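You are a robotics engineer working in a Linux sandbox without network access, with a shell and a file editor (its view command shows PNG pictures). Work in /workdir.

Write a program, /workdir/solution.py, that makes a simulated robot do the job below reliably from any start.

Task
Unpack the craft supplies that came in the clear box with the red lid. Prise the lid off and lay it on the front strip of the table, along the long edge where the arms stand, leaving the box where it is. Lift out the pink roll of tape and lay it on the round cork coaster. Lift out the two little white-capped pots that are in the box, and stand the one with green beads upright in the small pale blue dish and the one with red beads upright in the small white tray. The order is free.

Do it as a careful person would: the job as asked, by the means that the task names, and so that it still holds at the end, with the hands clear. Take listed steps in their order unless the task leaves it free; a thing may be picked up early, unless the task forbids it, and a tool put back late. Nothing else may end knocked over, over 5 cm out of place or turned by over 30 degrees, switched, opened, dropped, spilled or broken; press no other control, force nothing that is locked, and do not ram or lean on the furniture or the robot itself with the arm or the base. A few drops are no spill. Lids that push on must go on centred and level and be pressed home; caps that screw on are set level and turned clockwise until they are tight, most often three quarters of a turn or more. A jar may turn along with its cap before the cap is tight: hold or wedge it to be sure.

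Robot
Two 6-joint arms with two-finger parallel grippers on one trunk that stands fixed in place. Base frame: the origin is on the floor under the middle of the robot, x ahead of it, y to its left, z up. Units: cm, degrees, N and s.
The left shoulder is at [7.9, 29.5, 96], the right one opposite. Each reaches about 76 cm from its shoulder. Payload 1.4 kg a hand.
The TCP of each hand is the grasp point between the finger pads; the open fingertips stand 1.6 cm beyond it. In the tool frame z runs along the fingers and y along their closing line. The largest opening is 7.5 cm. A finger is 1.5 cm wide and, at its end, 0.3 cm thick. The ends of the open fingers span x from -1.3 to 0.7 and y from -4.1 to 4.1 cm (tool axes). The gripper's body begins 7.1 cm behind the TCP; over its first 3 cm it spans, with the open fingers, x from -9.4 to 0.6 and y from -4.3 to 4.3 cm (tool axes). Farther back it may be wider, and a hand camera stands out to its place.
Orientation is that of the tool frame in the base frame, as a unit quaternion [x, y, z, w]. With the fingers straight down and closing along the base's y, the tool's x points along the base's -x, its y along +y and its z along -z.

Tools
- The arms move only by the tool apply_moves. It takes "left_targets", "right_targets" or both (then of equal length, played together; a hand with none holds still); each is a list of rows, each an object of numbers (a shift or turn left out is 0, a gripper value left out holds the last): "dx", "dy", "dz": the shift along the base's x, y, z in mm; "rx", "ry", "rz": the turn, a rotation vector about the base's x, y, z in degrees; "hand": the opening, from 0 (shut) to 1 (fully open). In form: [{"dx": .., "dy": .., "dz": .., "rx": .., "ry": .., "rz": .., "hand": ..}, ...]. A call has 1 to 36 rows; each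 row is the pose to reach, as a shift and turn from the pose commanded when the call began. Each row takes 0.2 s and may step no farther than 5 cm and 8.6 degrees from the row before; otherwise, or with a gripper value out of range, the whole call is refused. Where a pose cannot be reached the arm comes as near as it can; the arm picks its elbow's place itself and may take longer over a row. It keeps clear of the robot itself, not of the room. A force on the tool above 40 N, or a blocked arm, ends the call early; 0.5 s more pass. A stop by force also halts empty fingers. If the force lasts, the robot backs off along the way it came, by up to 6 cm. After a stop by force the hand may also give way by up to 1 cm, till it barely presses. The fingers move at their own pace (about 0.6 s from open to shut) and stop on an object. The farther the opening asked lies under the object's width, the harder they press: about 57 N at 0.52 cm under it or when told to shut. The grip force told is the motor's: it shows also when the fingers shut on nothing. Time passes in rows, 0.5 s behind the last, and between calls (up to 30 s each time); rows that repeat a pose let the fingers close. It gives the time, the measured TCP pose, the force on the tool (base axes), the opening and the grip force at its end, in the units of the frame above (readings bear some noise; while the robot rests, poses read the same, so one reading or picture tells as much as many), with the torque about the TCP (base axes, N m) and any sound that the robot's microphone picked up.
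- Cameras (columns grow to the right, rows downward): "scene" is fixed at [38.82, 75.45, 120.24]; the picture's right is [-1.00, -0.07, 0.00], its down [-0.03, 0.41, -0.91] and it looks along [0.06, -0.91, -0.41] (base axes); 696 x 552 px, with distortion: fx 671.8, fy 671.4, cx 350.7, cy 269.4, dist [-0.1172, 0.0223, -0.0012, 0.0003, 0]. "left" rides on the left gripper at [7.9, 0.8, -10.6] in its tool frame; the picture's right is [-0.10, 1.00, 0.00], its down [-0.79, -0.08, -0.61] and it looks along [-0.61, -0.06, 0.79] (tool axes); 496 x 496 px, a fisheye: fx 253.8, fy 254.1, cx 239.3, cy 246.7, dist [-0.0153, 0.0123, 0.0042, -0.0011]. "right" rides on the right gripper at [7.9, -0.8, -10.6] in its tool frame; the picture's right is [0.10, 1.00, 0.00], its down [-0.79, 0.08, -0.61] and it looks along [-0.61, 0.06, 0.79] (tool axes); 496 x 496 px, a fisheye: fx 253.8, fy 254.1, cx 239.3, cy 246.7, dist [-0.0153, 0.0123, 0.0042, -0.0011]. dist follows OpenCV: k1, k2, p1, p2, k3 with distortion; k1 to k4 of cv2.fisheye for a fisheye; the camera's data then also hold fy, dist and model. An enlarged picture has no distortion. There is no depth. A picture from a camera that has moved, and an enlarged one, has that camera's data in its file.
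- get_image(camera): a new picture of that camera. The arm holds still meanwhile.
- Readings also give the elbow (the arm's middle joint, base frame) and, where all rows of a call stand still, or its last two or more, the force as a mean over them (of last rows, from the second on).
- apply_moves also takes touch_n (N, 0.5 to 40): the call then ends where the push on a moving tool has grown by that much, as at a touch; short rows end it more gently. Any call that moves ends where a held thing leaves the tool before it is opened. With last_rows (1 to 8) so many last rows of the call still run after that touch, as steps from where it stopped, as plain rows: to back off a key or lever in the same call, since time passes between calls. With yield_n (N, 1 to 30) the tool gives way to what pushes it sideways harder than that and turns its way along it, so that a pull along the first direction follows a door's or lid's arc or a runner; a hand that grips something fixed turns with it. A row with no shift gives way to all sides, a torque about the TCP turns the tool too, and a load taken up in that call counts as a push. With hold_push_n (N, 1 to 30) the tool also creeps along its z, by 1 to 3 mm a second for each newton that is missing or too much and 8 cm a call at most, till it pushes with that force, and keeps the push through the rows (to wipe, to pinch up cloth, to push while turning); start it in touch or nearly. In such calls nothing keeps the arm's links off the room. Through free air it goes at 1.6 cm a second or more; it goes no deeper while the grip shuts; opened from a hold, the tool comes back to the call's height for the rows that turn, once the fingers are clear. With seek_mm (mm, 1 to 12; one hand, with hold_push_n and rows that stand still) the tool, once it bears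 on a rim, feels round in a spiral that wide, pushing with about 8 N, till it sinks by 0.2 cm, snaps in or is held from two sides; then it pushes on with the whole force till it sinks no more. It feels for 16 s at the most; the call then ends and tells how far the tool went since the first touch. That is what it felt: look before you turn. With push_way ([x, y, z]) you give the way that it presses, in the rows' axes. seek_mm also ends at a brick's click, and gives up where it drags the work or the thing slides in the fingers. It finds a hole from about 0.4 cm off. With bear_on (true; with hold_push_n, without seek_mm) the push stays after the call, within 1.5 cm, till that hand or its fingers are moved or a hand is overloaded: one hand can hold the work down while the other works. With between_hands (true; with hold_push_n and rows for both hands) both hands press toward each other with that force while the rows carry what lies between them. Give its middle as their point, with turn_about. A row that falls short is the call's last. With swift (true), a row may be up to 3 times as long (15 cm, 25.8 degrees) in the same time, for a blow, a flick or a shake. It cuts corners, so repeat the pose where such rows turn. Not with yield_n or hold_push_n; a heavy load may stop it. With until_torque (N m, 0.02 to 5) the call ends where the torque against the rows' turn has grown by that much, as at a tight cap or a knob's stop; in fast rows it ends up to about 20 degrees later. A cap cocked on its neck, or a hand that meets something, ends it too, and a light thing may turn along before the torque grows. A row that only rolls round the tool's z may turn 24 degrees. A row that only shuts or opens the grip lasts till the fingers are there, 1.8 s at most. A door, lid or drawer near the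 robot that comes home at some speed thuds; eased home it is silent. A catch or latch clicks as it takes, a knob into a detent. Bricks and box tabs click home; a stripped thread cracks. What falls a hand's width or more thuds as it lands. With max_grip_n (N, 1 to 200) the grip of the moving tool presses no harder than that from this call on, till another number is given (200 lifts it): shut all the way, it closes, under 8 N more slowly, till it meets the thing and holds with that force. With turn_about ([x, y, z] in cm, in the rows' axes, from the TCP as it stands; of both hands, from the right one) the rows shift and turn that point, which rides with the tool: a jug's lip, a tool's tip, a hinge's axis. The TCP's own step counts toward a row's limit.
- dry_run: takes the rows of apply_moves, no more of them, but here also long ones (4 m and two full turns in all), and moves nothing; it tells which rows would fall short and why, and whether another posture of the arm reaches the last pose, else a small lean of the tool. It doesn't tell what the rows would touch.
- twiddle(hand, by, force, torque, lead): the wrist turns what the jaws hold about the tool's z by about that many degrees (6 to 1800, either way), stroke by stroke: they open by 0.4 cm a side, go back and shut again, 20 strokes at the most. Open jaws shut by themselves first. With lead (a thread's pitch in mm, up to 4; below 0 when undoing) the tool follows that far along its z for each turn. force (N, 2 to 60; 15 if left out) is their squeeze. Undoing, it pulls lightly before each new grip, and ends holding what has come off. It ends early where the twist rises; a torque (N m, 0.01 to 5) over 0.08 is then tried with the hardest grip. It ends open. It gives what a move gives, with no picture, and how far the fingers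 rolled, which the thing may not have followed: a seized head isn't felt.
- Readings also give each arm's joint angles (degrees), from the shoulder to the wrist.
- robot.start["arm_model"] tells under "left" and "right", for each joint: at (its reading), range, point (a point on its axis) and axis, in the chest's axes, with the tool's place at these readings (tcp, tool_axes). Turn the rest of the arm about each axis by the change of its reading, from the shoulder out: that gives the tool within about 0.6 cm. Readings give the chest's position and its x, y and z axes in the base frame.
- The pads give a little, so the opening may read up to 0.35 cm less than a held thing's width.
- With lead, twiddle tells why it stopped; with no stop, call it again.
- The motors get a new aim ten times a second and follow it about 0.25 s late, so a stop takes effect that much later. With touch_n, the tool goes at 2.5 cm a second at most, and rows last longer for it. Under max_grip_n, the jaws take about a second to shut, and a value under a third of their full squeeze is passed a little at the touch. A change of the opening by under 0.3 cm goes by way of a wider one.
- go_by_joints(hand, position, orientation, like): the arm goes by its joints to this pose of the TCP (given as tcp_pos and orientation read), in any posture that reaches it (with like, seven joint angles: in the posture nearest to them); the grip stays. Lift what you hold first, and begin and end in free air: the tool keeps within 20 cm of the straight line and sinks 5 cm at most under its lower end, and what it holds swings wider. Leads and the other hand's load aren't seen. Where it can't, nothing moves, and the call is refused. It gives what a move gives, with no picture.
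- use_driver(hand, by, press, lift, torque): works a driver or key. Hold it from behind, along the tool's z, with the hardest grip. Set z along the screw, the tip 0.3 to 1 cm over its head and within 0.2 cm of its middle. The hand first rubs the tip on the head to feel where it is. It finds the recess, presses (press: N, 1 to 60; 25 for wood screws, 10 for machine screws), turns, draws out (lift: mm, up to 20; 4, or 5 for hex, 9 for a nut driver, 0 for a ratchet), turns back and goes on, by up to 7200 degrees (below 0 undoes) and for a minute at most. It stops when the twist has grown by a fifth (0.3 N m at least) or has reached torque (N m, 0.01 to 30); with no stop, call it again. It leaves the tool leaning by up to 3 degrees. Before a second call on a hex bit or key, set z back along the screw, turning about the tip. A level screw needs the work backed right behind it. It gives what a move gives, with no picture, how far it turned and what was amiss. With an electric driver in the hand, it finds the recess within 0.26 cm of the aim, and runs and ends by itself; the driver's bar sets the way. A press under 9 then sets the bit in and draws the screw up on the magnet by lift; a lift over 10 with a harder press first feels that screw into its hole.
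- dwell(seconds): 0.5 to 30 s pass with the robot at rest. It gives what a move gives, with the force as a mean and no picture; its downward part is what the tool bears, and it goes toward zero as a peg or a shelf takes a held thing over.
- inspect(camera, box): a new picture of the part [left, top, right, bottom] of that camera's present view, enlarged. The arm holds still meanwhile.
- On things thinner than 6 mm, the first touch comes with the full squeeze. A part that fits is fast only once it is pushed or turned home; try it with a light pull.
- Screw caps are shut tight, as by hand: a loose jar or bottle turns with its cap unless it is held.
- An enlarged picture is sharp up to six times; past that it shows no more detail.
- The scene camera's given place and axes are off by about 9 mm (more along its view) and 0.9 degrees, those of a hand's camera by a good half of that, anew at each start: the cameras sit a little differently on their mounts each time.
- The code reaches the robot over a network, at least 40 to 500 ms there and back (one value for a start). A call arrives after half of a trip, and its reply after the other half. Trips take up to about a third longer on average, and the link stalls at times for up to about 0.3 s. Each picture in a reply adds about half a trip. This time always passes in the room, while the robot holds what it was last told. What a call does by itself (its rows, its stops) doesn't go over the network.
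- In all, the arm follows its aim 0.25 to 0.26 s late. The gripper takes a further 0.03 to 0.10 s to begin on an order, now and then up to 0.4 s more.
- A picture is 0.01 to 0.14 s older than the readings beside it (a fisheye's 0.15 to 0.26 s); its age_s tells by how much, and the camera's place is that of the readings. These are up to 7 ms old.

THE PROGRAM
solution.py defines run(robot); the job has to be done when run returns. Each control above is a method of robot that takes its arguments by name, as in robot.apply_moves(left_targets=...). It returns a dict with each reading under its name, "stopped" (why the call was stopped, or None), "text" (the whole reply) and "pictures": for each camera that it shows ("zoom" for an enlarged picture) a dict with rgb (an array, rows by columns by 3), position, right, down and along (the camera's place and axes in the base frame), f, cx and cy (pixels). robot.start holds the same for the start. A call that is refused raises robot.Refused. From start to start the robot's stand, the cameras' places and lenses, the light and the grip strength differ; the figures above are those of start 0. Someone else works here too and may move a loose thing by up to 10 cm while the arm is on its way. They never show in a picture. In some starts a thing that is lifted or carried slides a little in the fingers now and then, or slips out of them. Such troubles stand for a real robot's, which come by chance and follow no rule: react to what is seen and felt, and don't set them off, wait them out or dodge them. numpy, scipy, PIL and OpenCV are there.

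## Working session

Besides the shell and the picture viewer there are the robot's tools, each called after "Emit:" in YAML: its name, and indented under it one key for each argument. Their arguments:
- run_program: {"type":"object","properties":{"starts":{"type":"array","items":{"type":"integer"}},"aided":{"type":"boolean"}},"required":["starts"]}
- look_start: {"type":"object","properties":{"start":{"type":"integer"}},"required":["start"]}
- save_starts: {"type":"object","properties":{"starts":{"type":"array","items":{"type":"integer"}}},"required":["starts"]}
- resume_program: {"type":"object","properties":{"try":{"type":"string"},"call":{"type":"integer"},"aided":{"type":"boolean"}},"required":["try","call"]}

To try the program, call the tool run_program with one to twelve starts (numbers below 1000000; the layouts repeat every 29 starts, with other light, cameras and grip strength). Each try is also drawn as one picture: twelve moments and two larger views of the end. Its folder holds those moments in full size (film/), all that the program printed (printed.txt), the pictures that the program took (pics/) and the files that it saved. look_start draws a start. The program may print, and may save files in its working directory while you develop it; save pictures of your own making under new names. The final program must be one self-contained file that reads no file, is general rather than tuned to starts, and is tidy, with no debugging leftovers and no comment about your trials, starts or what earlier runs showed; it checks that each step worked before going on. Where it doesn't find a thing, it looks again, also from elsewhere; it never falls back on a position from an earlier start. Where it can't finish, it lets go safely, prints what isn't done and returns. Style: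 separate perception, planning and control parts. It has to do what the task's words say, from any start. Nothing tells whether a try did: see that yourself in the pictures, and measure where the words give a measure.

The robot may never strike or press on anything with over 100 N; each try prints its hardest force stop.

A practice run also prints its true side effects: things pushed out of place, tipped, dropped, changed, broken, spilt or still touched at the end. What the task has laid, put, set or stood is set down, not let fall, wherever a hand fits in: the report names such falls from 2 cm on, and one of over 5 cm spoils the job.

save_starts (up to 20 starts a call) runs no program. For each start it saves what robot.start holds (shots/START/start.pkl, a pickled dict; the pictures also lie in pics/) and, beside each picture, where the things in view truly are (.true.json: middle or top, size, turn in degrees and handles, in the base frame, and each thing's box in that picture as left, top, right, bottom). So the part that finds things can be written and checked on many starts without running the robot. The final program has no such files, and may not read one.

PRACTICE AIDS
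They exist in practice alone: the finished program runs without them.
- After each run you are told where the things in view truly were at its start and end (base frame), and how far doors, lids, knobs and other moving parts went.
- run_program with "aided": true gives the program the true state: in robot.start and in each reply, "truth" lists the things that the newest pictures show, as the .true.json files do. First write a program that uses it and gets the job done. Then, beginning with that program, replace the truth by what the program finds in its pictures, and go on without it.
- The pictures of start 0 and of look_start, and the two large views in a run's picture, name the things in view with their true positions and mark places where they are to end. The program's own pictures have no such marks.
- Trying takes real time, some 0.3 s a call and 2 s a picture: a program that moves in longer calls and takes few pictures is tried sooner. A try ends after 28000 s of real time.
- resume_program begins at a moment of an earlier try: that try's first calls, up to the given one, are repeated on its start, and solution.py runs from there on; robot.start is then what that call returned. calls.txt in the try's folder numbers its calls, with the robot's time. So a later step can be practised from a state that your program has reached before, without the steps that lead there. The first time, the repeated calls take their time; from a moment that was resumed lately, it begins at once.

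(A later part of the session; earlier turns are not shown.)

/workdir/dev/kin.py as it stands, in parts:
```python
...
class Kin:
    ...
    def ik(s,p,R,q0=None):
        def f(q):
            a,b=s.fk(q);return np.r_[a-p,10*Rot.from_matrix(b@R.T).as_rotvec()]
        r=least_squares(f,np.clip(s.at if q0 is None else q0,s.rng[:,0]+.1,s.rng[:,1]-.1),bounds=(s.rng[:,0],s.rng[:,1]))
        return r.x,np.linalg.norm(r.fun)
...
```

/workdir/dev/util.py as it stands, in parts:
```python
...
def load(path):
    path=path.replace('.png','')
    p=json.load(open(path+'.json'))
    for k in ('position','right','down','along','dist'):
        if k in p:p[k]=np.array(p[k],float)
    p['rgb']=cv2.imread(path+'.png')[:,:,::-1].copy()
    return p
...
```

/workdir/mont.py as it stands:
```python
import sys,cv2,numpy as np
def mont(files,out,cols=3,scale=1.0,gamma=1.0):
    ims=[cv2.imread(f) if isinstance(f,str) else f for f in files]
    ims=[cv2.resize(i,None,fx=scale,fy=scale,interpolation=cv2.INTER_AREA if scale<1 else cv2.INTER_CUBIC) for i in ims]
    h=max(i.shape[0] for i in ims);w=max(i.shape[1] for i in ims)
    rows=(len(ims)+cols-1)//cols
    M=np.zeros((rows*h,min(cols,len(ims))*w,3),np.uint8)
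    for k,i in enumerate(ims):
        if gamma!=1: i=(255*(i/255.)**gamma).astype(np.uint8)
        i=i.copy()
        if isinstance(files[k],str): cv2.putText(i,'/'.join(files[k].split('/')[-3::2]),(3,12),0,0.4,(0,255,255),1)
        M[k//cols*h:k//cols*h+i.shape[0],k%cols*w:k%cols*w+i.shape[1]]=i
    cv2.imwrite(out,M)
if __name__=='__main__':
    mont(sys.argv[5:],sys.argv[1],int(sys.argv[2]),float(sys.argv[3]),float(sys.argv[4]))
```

```bash
cd /workdir; cat > dev/ctl.py <<'E'
import numpy as np, pickle
from scipy.spatial.transform import Rotation as Rot
np.set_printoptions(precision=2,suppress=True,linewidth=200)
DOWN=np.diag([-1.,1,-1])
def rot(ax,deg):return Rot.from_euler(ax,deg,degrees=True).as_matrix()
def rv(R):return np.degrees(Rot.from_matrix(R).as_rotvec())
def vr(v):return Rot.from_rotvec(np.radians(v)).as_matrix()
class Ctl:
    def __init__(s,robot,verbose=True):
        s.r=robot;s.last=dict(robot.start);s.v=verbose
        s.cmd={h:s.pose(h) for h in ('left','right')}
        s.truth={}
        s.take(robot.start);s.log=[]
    def take(s,r):
        s.last.update({k:v for k,v in r.items() if k!='pictures'})
        for t in r.get('truth',[]) or []: s.truth[t['name']]=t
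        return r
    def pose(s,h):
        return np.array(s.last[h+'_tcp_pos'],float),Rot.from_quat(s.last[h+'_orientation']).as_matrix()
    def force(s,h):return np.array(s.last[h+'_ft_force'])
    def show(s,h,tag=''):
        p,R=s.pose(h);c,C=s.cmd[h]
        print(f"{s.last['time']:.1f} {tag} {h[0]} p{p} e{p-c} eR{rv(R@C.T).round(1)} F{s.force(h).round(1)} T{np.array(s.last[h+'_torque'])} o{s.last[h+'_opening']} g{s.last[h+'_grip_force']}",s.last['stopped'] or '')
    def move(s,T,hand=None,step=3.0,astep=7.,hold=0,tag='',n=None,**kw):
        hand=hand or {}
        T=dict(T)
        for h in hand:T.setdefault(h,s.cmd[h])
        T={h:(np.array(p,float),s.cmd[h][1] if R is None else R) for h,(p,R) in T.items()}
        N=n or max(1,max(int(np.ceil(max(np.linalg.norm(p-s.cmd[h][0])/step,np.linalg.norm(rv(R@s.cmd[h][1].T))/astep))) for h,(p,R) in T.items()))
        if N+hold>36:
            mid={h:((p+s.cmd[h][0])/2,vr(rv(R@s.cmd[h][1].T)/2)@s.cmd[h][1]) for h,(p,R) in T.items()}
            r=s.move(mid,hand,step,astep,0,tag,**kw)
            return r if r['stopped'] else s.move(T,hand,step,astep,hold,tag,**kw)
        a={}
        for h,(p,R) in T.items():
            d=(p-s.cmd[h][0])*10;w=rv(R@s.cmd[h][1].T);rows=[]
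            for k in range(1,N+hold+1):
                f=min(1,k/N);row=dict(zip(('dx','dy','dz','rx','ry','rz'),map(float,np.r_[d*f,w*f])))
                if h in hand:
                    v=hand[h]
                    row['hand']=float(v[0]+(v[1]-v[0])*f if isinstance(v,tuple) else v)
                rows.append(row)
            a[h+'_targets']=rows
        r=s.take(s.r.apply_moves(**a,**kw))
        for h in T:
            s.cmd[h]=s.pose(h) if r['stopped'] else T[h]
            if s.v:s.show(h,tag)
        ex=[l for l in r['text'].split('\n') if not l.startswith(('left_','right_','time','chest'))]
        if ex:print('   TXT',ex)
        if r.get('pictures'):print('   pics',list(r['pictures']))
        return r
    def goto(s,T,iters=2,tol=0.15,**kw):
        T={h:(np.array(p,float),R) for h,(p,R) in T.items()}
        r=s.move(T,**kw)
        for i in range(iters):
            if r['stopped']:break
            E={h:(p-s.pose(h)[0],rv(R@s.pose(h)[1].T)) for h,(p,R) in T.items()}
            if all(np.linalg.norm(e)<tol and np.linalg.norm(w)<1 for e,w in E.values()):break
            r=s.move({h:(s.cmd[h][0]+e,vr(w)@s.cmd[h][1]) for h,(e,w) in E.items()},hold=1,tag='corr')
        return r
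    def rel(s,D,**kw):
        return s.move({h:(s.cmd[h][0]+np.array(d,float),None) for h,d in D.items()},**kw)
    def pic(s,cam):
        r=s.take(s.r.get_image(camera=cam));return r['pictures'][cam]
    def zoom_at(s,P,w=170):
        p=s.r.start['pictures']['scene'] if 'scene' in s.r.start.get('pictures',{}) else s.__dict__.setdefault('sc',None) or s.__dict__.__setitem__('sc',s.pic('scene')) or s.sc
        d=np.array(P)-p['position']
        u,v=p['cx']+p['f']*d@p['right']/(d@p['along']), p['cy']+p['f']*d@p['down']/(d@p['along'])
        r=s.take(s.r.inspect(camera='scene',box=[int(max(0,u-w/2)),int(max(0,v-w*.4)),int(min(695,u+w/2)),int(min(551,v+w*.4))]))
        return r['pictures']['zoom']
    def tr(s,*names):
        print('   TRUTH',[(n,s.truth[n]['centre'],s.truth[n]['yaw'],s.truth[n]['tilt']) for n in names or ('food box','lid') if n in s.truth])
E
cat > solution.py <<'E'
import sys;sys.path.insert(0,'/workdir/dev')
from ctl import *
def run(robot):
    c=Ctl(robot)
    b=np.array(c.truth['food box']['centre']);b[2]=0
    R={h:rot('x',sg*(90-15))@DOWN for h,sg in (('right',1),('left',-1))}
    c.goto({'right':(b+[0,-12,92],R['right']),'left':(b+[0,12,92],R['left'])},hand={'right':.45,'left':.45})
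    c.pic('right');c.pic('left');c.pic('scene')
    c.goto({'right':(b+[0,-10,80.5],R['right']),'left':(b+[0,10,80.5],R['left'])})
    c.pic('right');c.pic('left');c.pic('scene');c.zoom_at(b+[0,0,78],260)
    c.goto({'right':(b+[0,-8,80.5],R['right']),'left':(b+[0,8,80.5],R['left'])})
    c.pic('right');c.pic('left');c.zoom_at(b+[0,0,78],170)
    c.tr()
E
```

```text
(no output)
```

Emit:
run_program:
  starts: [14]
  aided: true

```text
start 14: the program ran to its end; ended at 18 s after 19 calls; force stops 0; side effects: none; picture: runs/004_start14/film.png
truly, at the start (base frame, cm): food box middle [46.0, 2.0, 77.0], turned 0.0 degrees; roll of washi tape middle [41.5, 2.0, 75.1], turned -90.0 degrees; round cork coaster middle [58.0, -10.0, 74.2], turned -90.0 degrees; pot of green drills middle [46.2, 2.0, 76.6], turned -90.0 degrees; small glazed dish middle [60.2, 2.2, 74.8], turned -90.0 degrees; pot of red drills middle [50.8, 2.0, 76.6], turned -90.0 degrees; white drill tray middle [62.0, 13.5, 74.5], turned -96.0 degrees; lid middle [46.0, 2.0, 79.9], turned 0.0 degrees; pink drill pen middle [57.0, 12.5, 74.6], turned -87.0 degrees; lid of the clear wax pot middle [59.8, 24.0, 75.4], turned -90.0 degrees; piece of pink wax middle [59.8, 24.0, 74.8], turned -40.0 degrees; clear wax pot middle [59.8, 24.0, 74.7], turned -90.0 degrees; lid of the clear wax pot middle [61.5, 28.5, 75.4], turned -90.0 degrees; piece of pink wax middle [61.5, 28.5, 74.8], turned -65.0 degrees; clear wax pot middle [61.5, 28.5, 74.7], turned -90.0 degrees; blue drill pen middle [58.5, -30.0, 74.6], turned -102.0 degrees
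truly, at the end (base frame, cm): food box middle [46.0, 2.0, 77.0], turned 0.0 degrees; roll of washi tape middle [41.5, 2.0, 75.1], turned -90.0 degrees; round cork coaster middle [58.0, -10.0, 74.2], turned -90.0 degrees; pot of green drills middle [46.2, 2.0, 76.6], turned -90.0 degrees; small glazed dish middle [60.2, 2.2, 74.8], turned -90.0 degrees; pot of red drills middle [50.8, 2.0, 76.6], turned -90.0 degrees; white drill tray middle [62.0, 13.5, 74.5], turned -96.0 degrees; lid middle [46.0, 2.0, 79.9], turned 0.0 degrees; pink drill pen middle [57.0, 12.5, 74.6], turned -87.0 degrees; lid of the clear wax pot middle [59.8, 24.0, 75.4], turned -90.0 degrees; piece of pink wax middle [59.8, 24.0, 74.8], turned -40.0 degrees; clear wax pot middle [59.8, 24.0, 74.7], turned -90.0 degrees; lid of the clear wax pot middle [61.5, 28.5, 75.4], turned -90.0 degrees; piece of pink wax middle [61.5, 28.5, 74.8], turned -65.0 degrees; clear wax pot middle [61.5, 28.5, 74.7], turned -90.0 degrees; blue drill pen middle [58.5, -30.0, 74.6], turned -102.0 degrees
ft joints allow a turn about the tool's z of: [120.0, -120.0]", "right joints allow a turn about the tool's z of: [100.0, -140.0]"]
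8.5  r p[46.09 -8.22 81.26] e[ 0.09 -0.22  0.76] eR[ 0.5 -0.8 -0.1] F[ 0.1 -1.8  3.3] T[0.07 0.06 0.05] o3.4 g0.1 
8.5  l p[46.45 12.03 81.17] e[0.45 0.03 0.67] eR[-0.2 -1.   0.2] F[-1.8  1.1  3.4] T[-0.01  0.01  0.01] o3.4 g0.1 
   TXT ["left joints allow a turn about the tool's z of: [130.0, -110.0]", "right joints allow a turn about the tool's z of: [90.0, -150.0]"]
9.8 corr r p[45.71 -8.03 80.11] e[-0.2  -0.25  0.37] eR[ 0.3 -0.3 -0.1] F[-4.2 -0.2  2.6] T[0.04 0.   0.  ] o3.4 g0.0 
9.8 corr l p[45.91 12.02 80.45] e[0.36 0.05 0.62] eR[-0.3 -0.8  0.2] F[-4.6 -1.2  3. ] T[-0.1  -0.12 -0.03] o3.4 g0.0 
   TXT ["left joints allow a turn about the tool's z of: [130.0, -110.0]", "right joints allow a turn about the tool's z of: [90.0, -150.0]"]
11.1 corr r p[45.99 -7.9  80.35] e[-0.21 -0.15  0.22] eR[ 0.4 -0.3 -0. ] F[-3.2  0.   2. ] T[ 0.07 -0.05  0.02] o3.4 g0.1 
11.1 corr l p[45.91 11.95 80.45] e[ 0.27 -0.    0.57] eR[-0.4 -0.4  0.3] F[-5.8 -1.4  4.2] T[-0.09 -0.07  0.  ] o3.4 g0.0 
   TXT ["left joints allow a turn about the tool's z of: [130.0, -110.0]", "right joints allow a turn about the tool's z of: [90.0, -150.0]"]
14.1  r p[45.92 -6.12 80.48] e[-0.08 -0.12 -0.02] eR[0.3 0.3 0.2] F[ 3.3 -1.2 -1.7] T[0.01 0.02 0.02] o3.4 g0.1 
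14.1  l p[45.67  9.95 79.95] e[-0.33 -0.05 -0.55] eR[-0.   1.2 -0.1] F[ 6.   2.  -3.7] T[-0.05  0.02 -0.05] o3.4 g0.2 
   TXT ["left joints allow a turn about the tool's z of: [140.0, -100.0]", "right joints allow a turn about the tool's z of: [80.0, -160.0]"]
15.3 corr r p[45.99 -5.99 80.39] e[-0.09 -0.11 -0.13] eR[0.6 0.3 0.1] F[ 2.3 -0.9 -1.3] T[0.02 0.02 0.05] o3.4 g0.1 
15.3 corr l p[46.    9.95 80.65] e[-0.33 -0.1  -0.4 ] eR[-0.1  1.3 -0.2] F[ 2.1  0.  -2.8] T[-0.03  0.03  0.  ] o3.4 g0.1 
   TXT ["left joints allow a turn about the tool's z of: [140.0, -100.0]", "right joints allow a turn about the tool's z of: [80.0, -160.0]"]
16.6 corr r p[45.71 -6.09 80.11] e[-0.38 -0.2  -0.52] eR[0.1 1.1 0. ] F[ 0.   0.  -1.1] T[ 0.04  0.05 -0.04] o3.4 g0.1 
16.6 corr l p[46.   10.02 80.62] e[-0.33 -0.08 -0.28] eR[-0.1  1.2 -0.3] F[-2.  -0.6 -1.5] T[-0.03  0.    0.01] o3.4 g0.0 
   TXT ["left joints allow a turn about the tool's z of: [140.0, -100.0]", "right joints allow a turn about the tool's z of: [80.0, -160.0]"]
   TRUTH [('food box', [46.0, 2.0, 77.0], 0.0, 0), ('lid', [46.0, 2.0, 79.9], 0.0, 0)]
```

```bash
cd /workdir; ls runs/004_start14/pics/*.png; python3 mont.py /tmp/m.png 3 0.95 0.7 $(ls runs/004_start14/pics/*.png | tail -n +4 | grep -v scene | head -9)
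```

```text
runs/004_start14/pics/000_left.png
runs/004_start14/pics/000_right.png
runs/004_start14/pics/000_scene.png
runs/004_start14/pics/005_right.png
runs/004_start14/pics/006_left.png
runs/004_start14/pics/007_scene.png
runs/004_start14/pics/011_right.png
runs/004_start14/pics/012_left.png
runs/004_start14/pics/014_scene.png
runs/004_start14/pics/015_zoom.png
runs/004_start14/pics/019_right.png
runs/004_start14/pics/020_left.png
runs/004_start14/pics/022_zoom.png
```

View /tmp/m.png

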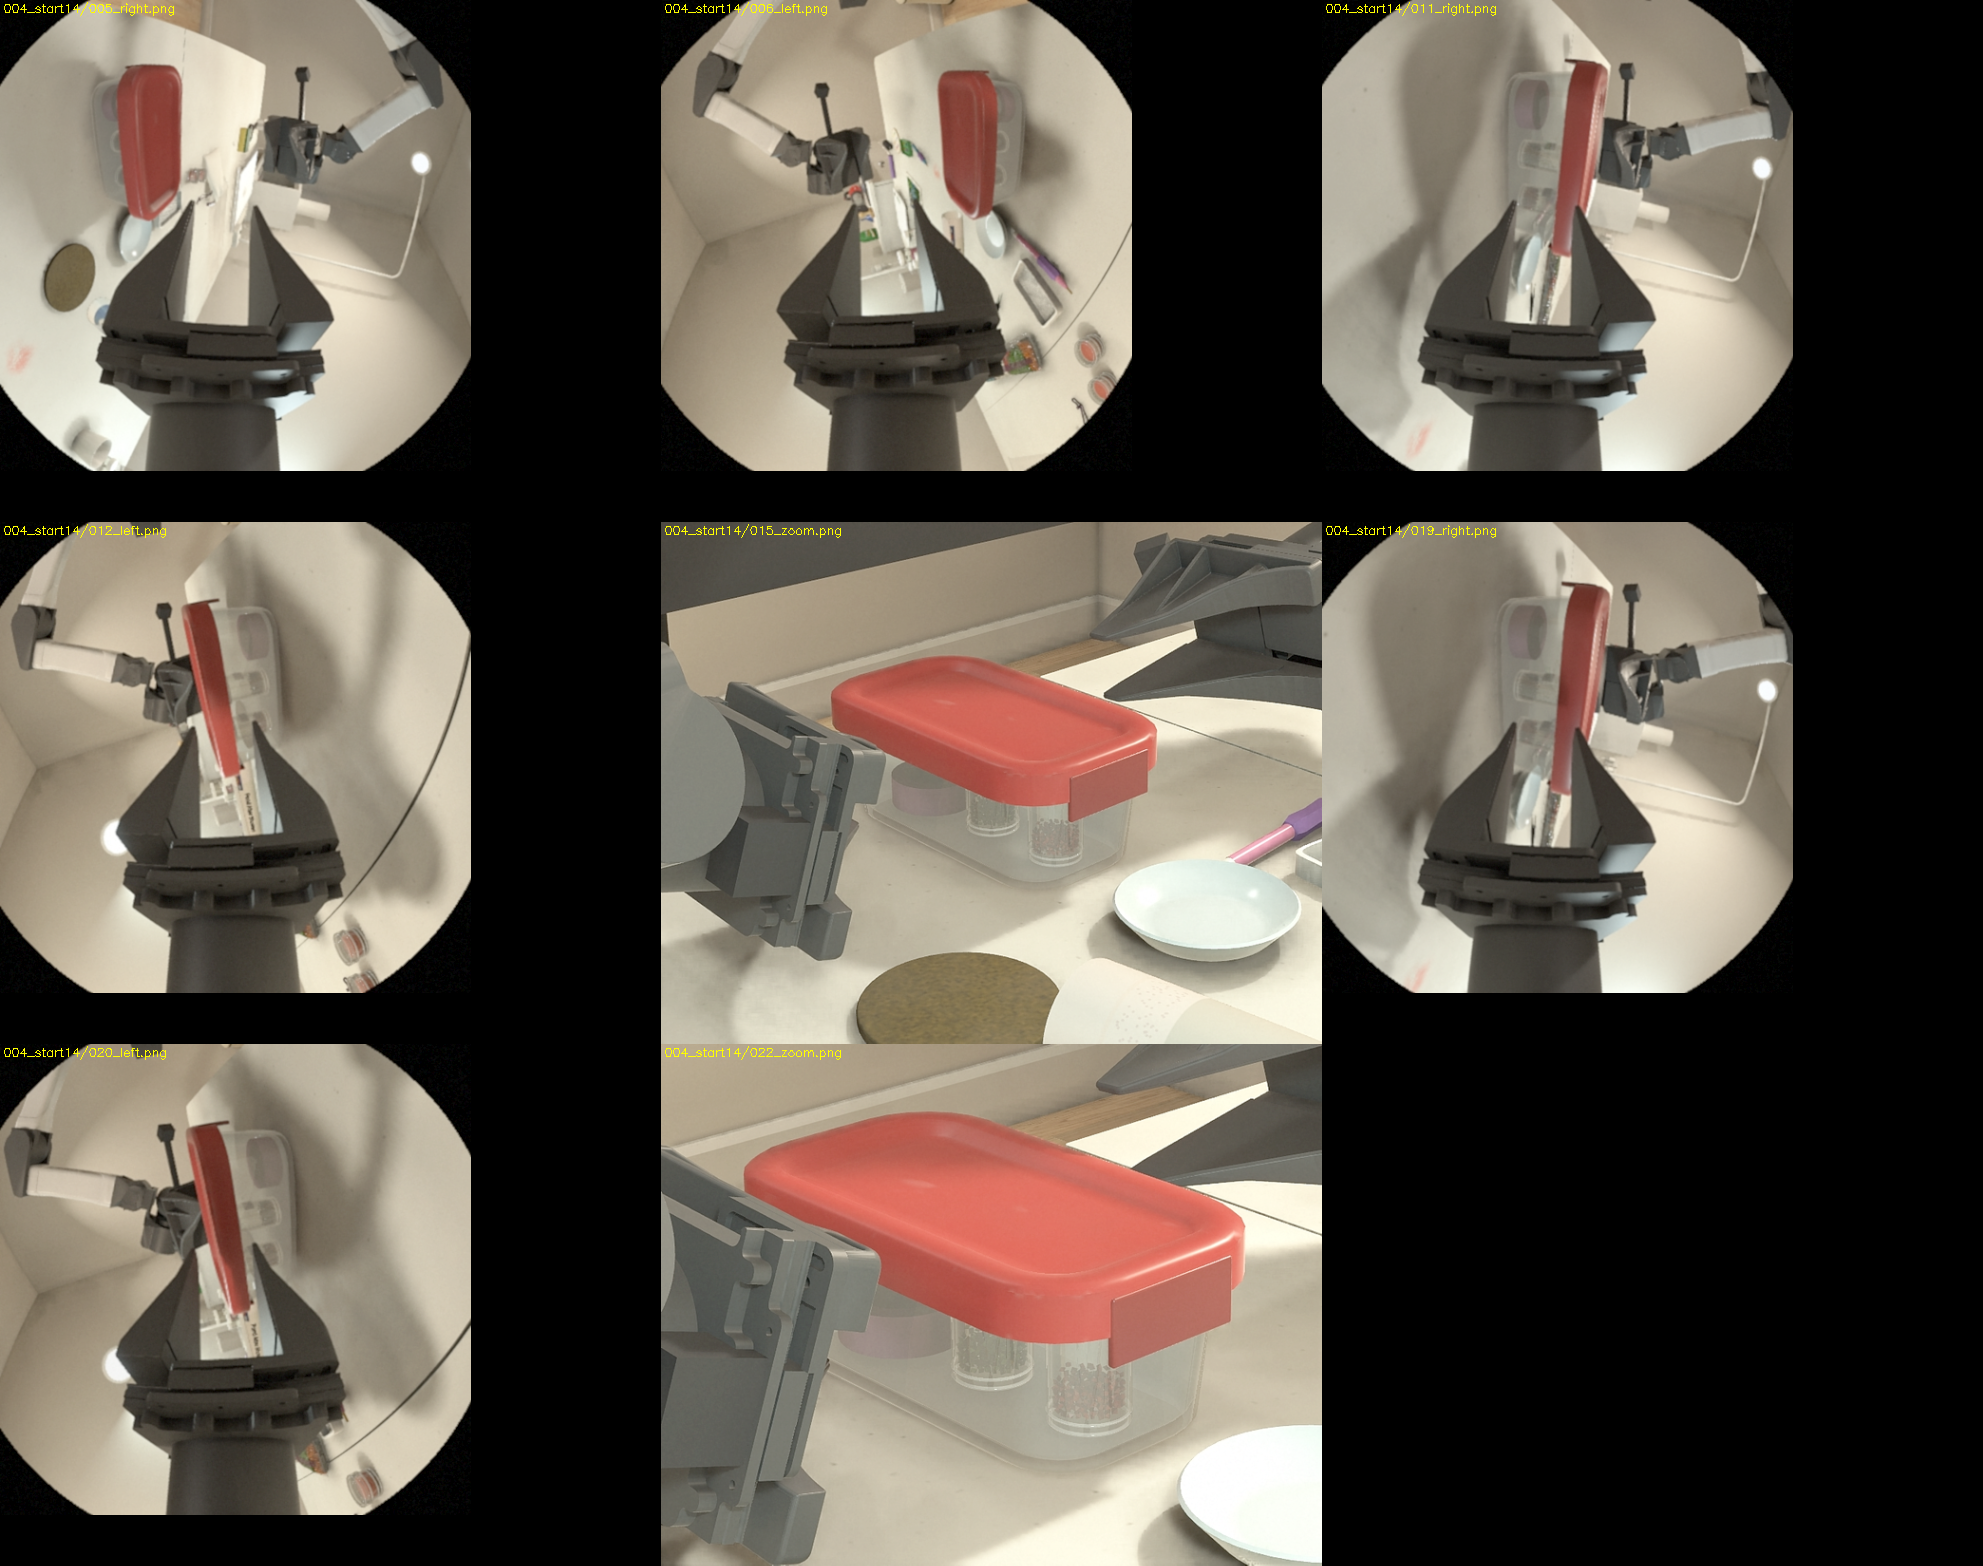

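```bash
cd /workdir; cat > dev/vis.py <<'E'
import cv2, numpy as np
from scipy.spatial.transform import Rotation as Rot
from scipy.optimize import least_squares
from scipy.ndimage import map_coordinates, gaussian_filter1d
def vr(v):return Rot.from_rotvec(np.radians(v)).as_matrix()
def rv(R):return np.degrees(Rot.from_matrix(R).as_rotvec())
def unit(v):
    v=np.asarray(v,float);return v/np.linalg.norm(v,axis=-1,keepdims=True)
class View:
    def __init__(s,p):
        s.rgb=np.asarray(p['rgb']);s.p=np.array(p['position'],float)
        s.R=Rot.from_matrix(np.array([p['right'],p['down'],p['along']]).T).as_matrix()
        s.K=np.array([[p['f'],0,p['cx']],[0,p.get('fy',p['f']),p['cy']],[0,0,1.]])
        s.fish=p.get('model')=='fisheye';s.dist=np.array(p.get('dist',np.zeros(5)),float)
    def project(s,P):
        c=(np.atleast_2d(P)-s.p)@s.R
        if s.fish:
            r=np.hypot(c[:,0],c[:,1])+1e-12;t=np.arctan2(r,c[:,2])
            xy=c[:,:2]*(t*np.polyval(np.r_[s.dist[::-1],1],t*t)/r)[:,None]
            return xy*np.diag(s.K)[:2]+s.K[:2,2]
        return cv2.projectPoints(c,np.zeros(3),np.zeros(3),s.K,s.dist)[0][:,0]
    def rays(s,uv):
        uv=np.atleast_2d(np.asarray(uv,float))
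        if s.fish:
            xy=(uv-s.K[:2,2])/np.diag(s.K)[:2];d=np.linalg.norm(xy,axis=1)+1e-12;t=d.copy()
            for _ in range(6):t=d/np.polyval(np.r_[s.dist[::-1],1],t*t)
            c=np.c_[xy*(np.sin(t)/d)[:,None],np.cos(t)]
        else:
            c=unit(np.c_[cv2.undistortPoints(uv[:,None],s.K,s.dist)[:,0],np.ones(len(uv))])
        return c@s.R.T
    def on_plane(s,uv,z):
        d=s.rays(uv);return s.p+d*((z-s.p[2])/d[:,2])[:,None]
def rrect(a,b,r,z,n=8):
    out=[]
    for k,(sx,sy) in enumerate([(1,1),(-1,1),(-1,-1),(1,-1)]):
        t=np.linspace(0,np.pi/2,n)+k*np.pi/2
        out.append(np.c_[sx*(a-r)+r*np.cos(t),sy*(b-r)+r*np.sin(t),np.full(n,z)])
    return np.vstack(out)
def redness(rgb):
    f=cv2.GaussianBlur(rgb.astype(np.float32),(0,0),0.7)
    return (f[...,0]-f[...,1]-np.abs(f[...,1]-f[...,2]))/(f.sum(2)+30)
def sample(img,uv):
    uv=np.asarray(uv,np.float32);sh=uv.shape[:-1]
    return cv2.remap(img.astype(np.float32),uv.reshape(-1,1,2) if uv.ndim==2 else uv,None,cv2.INTER_LINEAR,borderMode=cv2.BORDER_REPLICATE).reshape(*sh,-1)
def outline(rgb,mask,n=250,reach=3.):
    cs,_=cv2.findContours(mask.astype(np.uint8),cv2.RETR_EXTERNAL,cv2.CHAIN_APPROX_NONE)
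    P=[];N=[]
    for c in cs:
        if len(c)<20:continue
        c=gaussian_filter1d(c[:,0].astype(float),1.5,axis=0,mode='wrap')
        t=np.roll(c,-2,0)-np.roll(c,2,0)+1e-9
        P.append(c);N.append(unit(np.c_[-t[:,1],t[:,0]]))
    P=np.vstack(P);N=np.vstack(N);k=max(1,len(P)//n);P=P[::k];N=N[::k]
    s=np.linspace(-reach,reach,25)
    prof=sample(rgb,P[:,None]+N[:,None]*s[None,:,None])
    a=prof[:,:3].mean(1);b=prof[:,-3:].mean(1);d=b-a
    w=np.clip(((prof-a[:,None])*d[:,None]).sum(2)/((d*d).sum(1)+1e-6)[:,None],0,1)
    off=reach*(1-2*w.mean(1))*25/24
    return P+N*off[:,None],a,b
G=np.array([8.5,4.9,3.0,-0.85,0.55,0.45,0.9,2.45,-1.7,8.65,0.3])
def lid_parts(g=G):
    a,b,r,z0,z1,ins,z2,tw,tz0,tx,tz1=g
    body=np.vstack([rrect(a,b,r,z0),rrect(a,b,r,z1),rrect(a-ins,b-ins,r-ins,z2)])
    return [body]+[np.array([[s*x,y,z] for x in (tx,tx-.25) for y in (-tw,tw) for z in (tz0,tz1)]) for s in (1,-1)]
def hull_dist(pts,uv):
    h=uv[cv2.convexHull(uv.astype(np.float32),returnPoints=False)[:,0]]
    e=np.roll(h,-1,0)-h;n=unit(np.c_[e[:,1],-e[:,0]]+1e-12)
    return (pts@n.T-(h*n).sum(1)).max(1)
class Sil:
    def __init__(s,view,uv):
        s.v=view;d=view.rays(uv);z=unit(d.mean(0));x=unit(np.cross(view.R[:,1],z))
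        s.B=np.c_[x,np.cross(z,x),z];c=d@s.B;s.pts=c[:,:2]/c[:,2:];s.w=c[:,2]**1.5*view.K[0,0]
    def res(s,parts,p,R):
        o=[]
        for q in parts:
            c=(q@R.T+p-s.v.p)@s.B;o.append(hull_dist(s.pts,c[:,:2]/np.maximum(c[:,2:],.5)))
        return np.min(o,0)*s.w
def lid_edges(v,near=None,thr=0.13):
    m=(redness(v.rgb)>thr).astype(np.uint8)
    n,lab,st,_=cv2.connectedComponentsWithStats(m)
    k=1+np.argmax(st[1:,4])
    uv,a,b=outline(v.rgb,lab==k)
    ok=(b.sum(1)>a.sum(1)*0.95)&((b[:,0]-b[:,1])/(b.sum(1)+30)<.08)
    return uv[ok]
def fit_lid(v,p0,R0=np.eye(3),sp=2.,sr=4.,uv=None):
    uv=lid_edges(v) if uv is None else uv
    S=Sil(v,uv);parts=lid_parts()
    def f(x):return np.r_[S.res(parts,p0+x[:3],vr(x[3:])@R0),x[:3]/sp,x[3:]/sr]
    x=np.zeros(6)
    for sc,ls in ((5,'soft_l1'),(.7,'cauchy')):
        r=least_squares(f,x,loss=ls,f_scale=sc,x_scale=[1,1,1,5,5,5],diff_step=None);x=r.x
    return p0+x[:3],vr(x[3:])@R0,np.median(abs(r.fun[:-6])),r
def drawlid(v,p,R,uv=None,k=2):
    im=cv2.resize((255*(v.rgb[:,:,::-1]/255.)**.75).astype(np.uint8),None,fx=k,fy=k,interpolation=cv2.INTER_CUBIC)
    for z in (G[3],G[4]):
        q=rrect(G[0],G[1],G[2],z);q=np.vstack([np.linspace(a,b,6) for a,b in zip(q,np.roll(q,-1,0))])
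        cv2.polylines(im,[np.round(((v.project(q@R.T+p)+.5)*k-.5)*16).astype(np.int32)],True,(0,255,0),1,cv2.LINE_AA,4)
    if uv is not None:
        for u in uv:cv2.circle(im,tuple(np.round(((u+.5)*k-.5)*16).astype(int)),16,(255,0,0),-1,cv2.LINE_AA,4)
    return im
E
cat > /tmp/f.py <<'E'
import sys,glob;sys.path.insert(0,'/workdir/dev')
from util import load
from vis import *
import vis
np.set_printoptions(precision=2,suppress=True,linewidth=200)
fs=[f for f in sorted(glob.glob('runs/004_start14/pics/*.png'))[3:] if 'scene' not in f and 'zoom' not in f]
D=[(f,[46,2,79.95]) for f in fs]+[('runs/003_start14/pics/001_zoom.png',[46,2,79.95]),('runs/003_start0/pics/001_zoom.png',[46,7,79.95])]
S=[];X=[]
for f,c in D:
    v=View(load(f));uv=lid_edges(v);p,R,e,r=fit_lid(v,np.array(c),uv=uv);S.append(Sil(v,uv));X.append(np.r_[p,rv(R)])
def res(x):
    parts=lid_parts(x[:11]);o=[]
    for k,s in enumerate(S):
        y=x[11+6*k:17+6*k];o.append(s.res(parts,y[:3],vr(y[3:]))*(1 if s.v.fish else .5));o.append(y[3:]/8)
    o.append([(x[1]-4.9)*100,(x[3]+x[6])*100])
    return np.concatenate(o)
r=least_squares(res,np.r_[G,np.concatenate(X)],loss='cauchy',f_scale=.5,max_nfev=25)
print(r.x[:11],np.median(abs(r.fun)))
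vis.G[:]=r.x[:11];ims=[]
for f,c in D:
    v=View(load(f));uv=lid_edges(v);p,R,e,r=fit_lid(v,np.array(c),uv=uv)
    print(f,p-c,rv(R),e,np.sqrt(np.diag(np.linalg.inv(r.jac.T@r.jac)))*.5)
    if v.fish:ims.append(drawlid(v,p,R,uv)[60:600,150:750])
cv2.imwrite('/tmp/m.png',np.vstack([np.hstack(ims[:3]),np.hstack(ims[3:6])]))
E
time python3 /tmp/f.py
```

```text
[ 8.48  4.9   2.95 -1.31  0.25  0.13  0.35  2.5  -2.22  8.62 -0.1 ] 0.11463073263879645
runs/004_start14/pics/005_right.png [-0.26  0.18  0.92] [ 1.38 -1.56 -0.11] 0.1496783736314854 [0.01 0.03 0.02 0.09 0.14 0.22]
runs/004_start14/pics/006_left.png [ 0.01 -1.06 -0.29] [0.9  3.59 0.09] 0.08490618010088896 [0.01 0.04 0.02 0.1  0.12 0.23]
runs/004_start14/pics/011_right.png [-0.8  -0.21  1.11] [ 1.76 -1.05  1.88] 0.12327643689509651 [0.02 0.09 0.01 0.1  0.13 0.79]
runs/004_start14/pics/012_left.png [ 0.64 -1.45 -0.14] [0.83 3.3  1.3 ] 0.10060724009269842 [0.02 0.07 0.01 0.07 0.08 0.57]
runs/004_start14/pics/019_right.png [-0.84 -0.11  1.15] [ 1.82 -1.17  1.3 ] 0.11794440983977919 [0.01 0.05 0.01 0.09 0.08 0.42]
runs/004_start14/pics/020_left.png [ 0.86 -1.11 -0.19] [ 1.18  3.18 -0.03] 0.11820128159158924 [0.01 0.03 0.01 0.05 0.04 0.27]
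runs/003_start14/pics/001_zoom.png [-0.46 -0.05  1.43] [0.86 0.24 0.13] 0.24920283529179915 [0.03 0.03 0.02 0.03 0.03 0.06]
runs/003_start0/pics/001_zoom.png [-0.65 -1.7  -0.42] [-0.1   0.08 -0.56] 0.14737302343206138 [0.   0.02 0.01 0.03 0.06 0.11]
real	0m7.824s
user	0m8.619s
sys	0m0.282s
```

View /tmp/m.png

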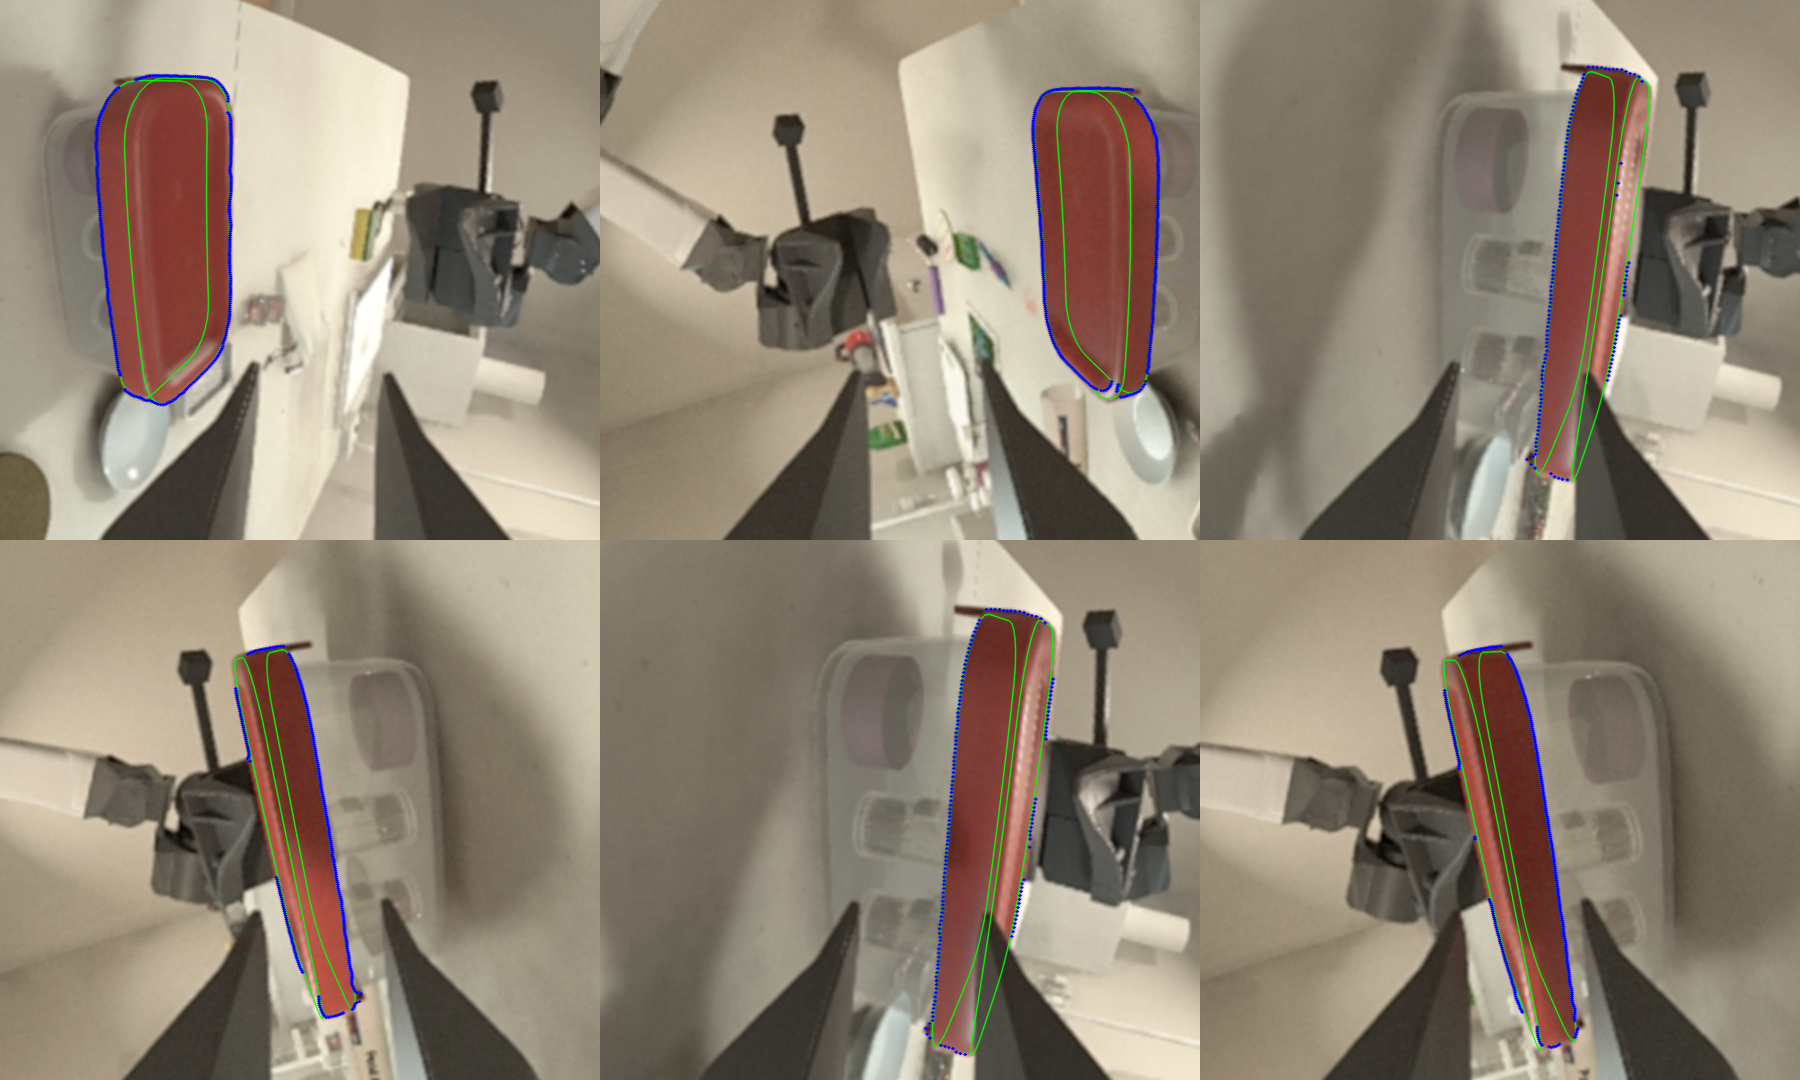

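```bash
cd /workdir; sed -i 's/^G=np.array.*/G=np.array([8.48,4.9,2.95,-0.83,0.73,0.13,0.83,2.5,-1.74,8.62,0.38])/' dev/vis.py
python3 - <<'E'
s=open('/workdir/dev/ctl.py').read()
s=s.replace("if not l.startswith(('left_','right_','time','chest'))","if not l.startswith(('left_','right_','time','chest','left joints allow','right joints allow'))")
s=s.replace("            if s.v:s.show(h,tag)\n","            if s.v:s.show(h,tag)\n            s.log.append(dict(h=h,tag=tag,cmd=s.cmd[h],pose=s.pose(h),q=s.last[h+'_joint angles'],F=s.force(h),T=s.last[h+'_torque'],t=s.last['time']))\n")
open('/workdir/dev/ctl.py','w').write(s)
E
cat > solution.py <<'E'
import sys;sys.path.insert(0,'/workdir/dev')
from ctl import *
def run(robot):
    c=Ctl(robot,False)
    rng=np.random.default_rng(0)
    b=np.array(c.truth['food box']['centre']);b[2]=0
    for mode in (0,1):
        R={h:rot('x',sg*(90-20)*mode)@DOWN for h,sg in (('right',1),('left',-1))}
        P={'right':b+[0,-13,89],'left':b+[0,13,89]}
        c.move({h:(P[h],R[h]) for h in P},tag='big')
        for k in range(10):
            c.move({h:(P[h]+rng.uniform(-2.5,2.5,3),vr(rng.uniform(-5,5,3))@R[h]) for h in P},tag='rand',step=[3,1,.5][k%3],astep=[7,3,1.5][k%3])
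            if k%3==0:c.rel({h:[0,0,0] for h in P},tag='rest',n=3)
        for d in ([0,0,.2],[0,0,-.2],[0,.2,0]):
            for k in range(8):
                c.rel({h:d for h in P},tag='tiny')
    pickle.dump((c.log,robot.start['arm_model']),open('log.pkl','wb'))
E
```

```text
(no output)
```

Emit:
run_program:
  starts: [14,1]
  aided: true

```text
start 14: the program ran to its end; ended at 102 s after 78 calls; force stops 0; side effects: none; picture: runs/005_start14/film.png
truly, at the start (base frame, cm): food box middle [46.0, 2.0, 77.0], turned 0.0 degrees; roll of washi tape middle [41.5, 2.0, 75.1], turned -90.0 degrees; round cork coaster middle [58.0, -10.0, 74.2], turned -90.0 degrees; pot of green drills middle [46.2, 2.0, 76.6], turned -90.0 degrees; small glazed dish middle [60.2, 2.2, 74.8], turned -90.0 degrees; pot of red drills middle [50.8, 2.0, 76.6], turned -90.0 degrees; white drill tray middle [62.0, 13.5, 74.5], turned -96.0 degrees; lid middle [46.0, 2.0, 79.9], turned 0.0 degrees; pink drill pen middle [57.0, 12.5, 74.6], turned -87.0 degrees; lid of the clear wax pot middle [59.8, 24.0, 75.4], turned -90.0 degrees; piece of pink wax middle [59.8, 24.0, 74.8], turned -40.0 degrees; clear wax pot middle [59.8, 24.0, 74.7], turned -90.0 degrees; lid of the clear wax pot middle [61.5, 28.5, 75.4], turned -90.0 degrees; piece of pink wax middle [61.5, 28.5, 74.8], turned -65.0 degrees; clear wax pot middle [61.5, 28.5, 74.7], turned -90.0 degrees; blue drill pen middle [58.5, -30.0, 74.6], turned -102.0 degrees
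truly, at the end (base frame, cm): food box middle [46.0, 2.0, 77.0], turned 0.0 degrees; roll of washi tape middle [41.5, 2.0, 75.1], turned -90.0 degrees; round cork coaster middle [58.0, -10.0, 74.2], turned -90.0 degrees; pot of green drills middle [46.2, 2.0, 76.6], turned -90.0 degrees; small glazed dish middle [60.2, 2.2, 74.8], turned -90.0 degrees; pot of red drills middle [50.8, 2.0, 76.6], turned -90.0 degrees; white drill tray middle [62.0, 13.5, 74.5], turned -96.0 degrees; lid middle [46.0, 2.0, 79.9], turned 0.0 degrees; pink drill pen middle [57.0, 12.5, 74.6], turned -87.0 degrees; lid of the clear wax pot middle [59.8, 24.0, 75.4], turned -90.0 degrees; piece of pink wax middle [59.8, 24.0, 74.8], turned -40.0 degrees; clear wax pot middle [59.8, 24.0, 74.7], turned -90.0 degrees; lid of the clear wax pot middle [61.5, 28.5, 75.4], turned -90.0 degrees; piece of pink wax middle [61.5, 28.5, 74.8], turned -65.0 degrees; clear wax pot middle [61.5, 28.5, 74.7], turned -90.0 degrees; blue drill pen middle [58.5, -30.0, 74.6], turned -102.0 degrees
   TXT ['right hand out of reach, approached as far as the arm can: row 2 (row 2: joint 4 at its end (1 is at the shoulder); short by 0.7 cm and 1.0 degrees)']
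   TXT ['left hand out of reach, approached as far as the arm can: row 2 (row 2: joint 4 at its end (1 is at the shoulder); short by 1.8 cm and 2.0 degrees)']
   TXT ['left hand out of reach, approached as far as the arm can: row 2 (row 2: joint 4 at its end (1 is at the shoulder); short by 0.3 cm and 1.0 degrees)']
   TXT ['left hand out of reach, approached as far as the arm can: row 1 (row 1: joint 4 at its end (1 is at the shoulder); short by 0.4 cm and 0.0 degrees)']

start 1: the program ran to its end; ended at 104 s after 78 calls; force stops 0; side effects: none; picture: runs/005_start1/film.png
truly, at the start (base frame, cm): food box middle [36.0, -3.0, 77.0], turned 0.0 degrees; roll of washi tape middle [31.5, -3.0, 75.1], turned -90.0 degrees; round cork coaster middle [48.0, -15.0, 74.2], turned -90.0 degrees; pot of green drills middle [36.2, -3.0, 76.6], turned -90.0 degrees; small glazed dish middle [50.2, -2.8, 74.8], turned -90.0 degrees; pot of red drills middle [40.8, -3.0, 76.6], turned -90.0 degrees; white drill tray middle [52.0, 8.5, 74.5], turned -96.0 degrees; lid middle [36.0, -3.0, 79.9], turned 0.0 degrees; pink drill pen middle [47.0, 7.5, 74.6], turned -87.0 degrees; lid of the clear wax pot middle [49.8, 19.0, 75.4], turned -90.0 degrees; piece of pink wax middle [49.8, 19.0, 74.8], turned -40.0 degrees; clear wax pot middle [49.8, 19.0, 74.7], turned -90.0 degrees; multi-placer of the pink drill pen middle [47.3, 1.5, 74.4], turned -87.0 degrees; lid of the clear wax pot middle [51.5, 23.5, 75.4], turned -90.0 degrees; piece of pink wax middle [51.5, 23.5, 74.8], turned -65.0 degrees; clear wax pot middle [51.5, 23.5, 74.7], turned -90.0 degrees
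truly, at the end (base frame, cm): food box middle [36.0, -3.0, 77.0], turned 0.0 degrees; roll of washi tape middle [31.5, -3.0, 75.1], turned -90.0 degrees; round cork coaster middle [48.0, -15.0, 74.2], turned -90.0 degrees; pot of green drills middle [36.2, -3.0, 76.6], turned -90.0 degrees; small glazed dish middle [50.2, -2.8, 74.8], turned -90.0 degrees; pot of red drills middle [40.8, -3.0, 76.6], turned -90.0 degrees; white drill tray middle [52.0, 8.5, 74.5], turned -96.0 degrees; lid middle [36.0, -3.0, 79.9], turned 0.0 degrees; pink drill pen middle [47.0, 7.5, 74.6], turned -87.0 degrees; lid of the clear wax pot middle [49.8, 19.0, 75.4], turned -90.0 degrees; multi-placer of the pink drill pen middle [47.3, 1.5, 74.4], turned -87.0 degrees; piece of pink wax middle [49.8, 19.0, 74.8], turned -40.0 degrees; clear wax pot middle [49.8, 19.0, 74.7], turned -90.0 degrees; lid of the clear wax pot middle [51.5, 23.5, 75.4], turned -90.0 degrees; piece of pink wax middle [51.5, 23.5, 74.8], turned -65.0 degrees; clear wax pot middle [51.5, 23.5, 74.7], turned -90.0 degrees
```

```bash
cd /workdir; ls runs/005_start14; cat > /tmp/k.py <<'E'
import sys;sys.path.insert(0,'/workdir/dev')
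from kin import *
from mont import mont
import cv2
np.set_printoptions(precision=2,suppress=True,linewidth=200)
im=np.full((1200,1600,3),255,np.uint8)
col=0
for run in ('005_start14','005_start1'):
  log,am=pickle.load(open(f'runs/{run}/log.pkl','rb'))
  for h in ('right','left'):
    k=Kin(am[h]);L=[l for l in log if l['h']==h]
    QM=np.array([k.ik(*l['pose'],np.array(l['q'])[k.i])[0] for l in L]);QC=np.array([k.ik(*l['cmd'],np.array(l['q'])[k.i])[0] for l in L])
    print(run,h,'ik-vs-read',np.abs(QM-np.array([l['q'] for l in L])[:,k.i]).mean(0))
    E=QM-QC;dq=np.diff(QM,axis=0,prepend=QM[:1])
    for j in range(6):
        up=dq[:,j]>.15;dn=dq[:,j]<-.15
        print('   j',j,'up %.2f±%.2f dn %.2f±%.2f'%(np.median(E[up,j]),E[up,j].std(),np.median(E[dn,j]),E[dn,j].std()),'range %.2f %.2f'%(E[:,j].min(),E[:,j].max()))
        cx,cy=200+400*col,100+200*j
        cv2.line(im,(cx-190,cy),(cx+190,cy),(200,200,200));cv2.line(im,(cx,cy-90),(cx,cy+90),(200,200,200))
        for i,l in enumerate(L):
            x=np.sign(dq[i,j])*np.sqrt(abs(dq[i,j]))*45
            cv2.circle(im,(int(cx+np.clip(x,-190,190)),int(cy-np.clip(E[i,j]*80,-95,95))),3,{'rand':(255,0,0),'tiny':(0,0,255),'rest':(0,160,0),'big':(0,0,0)}[l['tag']],-1 if i<39 else 1)
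    col+=1
cv2.imwrite('/tmp/m.png',im)
for l in L[15:39]:print(l['tag'],l['cmd'][0],l['pose'][0],l['F'])
E
PYTHONPATH=. python3 /tmp/k.py
```

```text
calls.txt
film
film.png
log.pkl
pics
printed.txt
solution.pyTraceback (most recent call last):
  File "/tmp/k.py", line 3, in <module>
    from mont import mont
  File "/workdir/mont.py", line 1, in <module>
    import sys,cv2,numpy as np
ModuleNotFoundError: No module named 'cv2'
```

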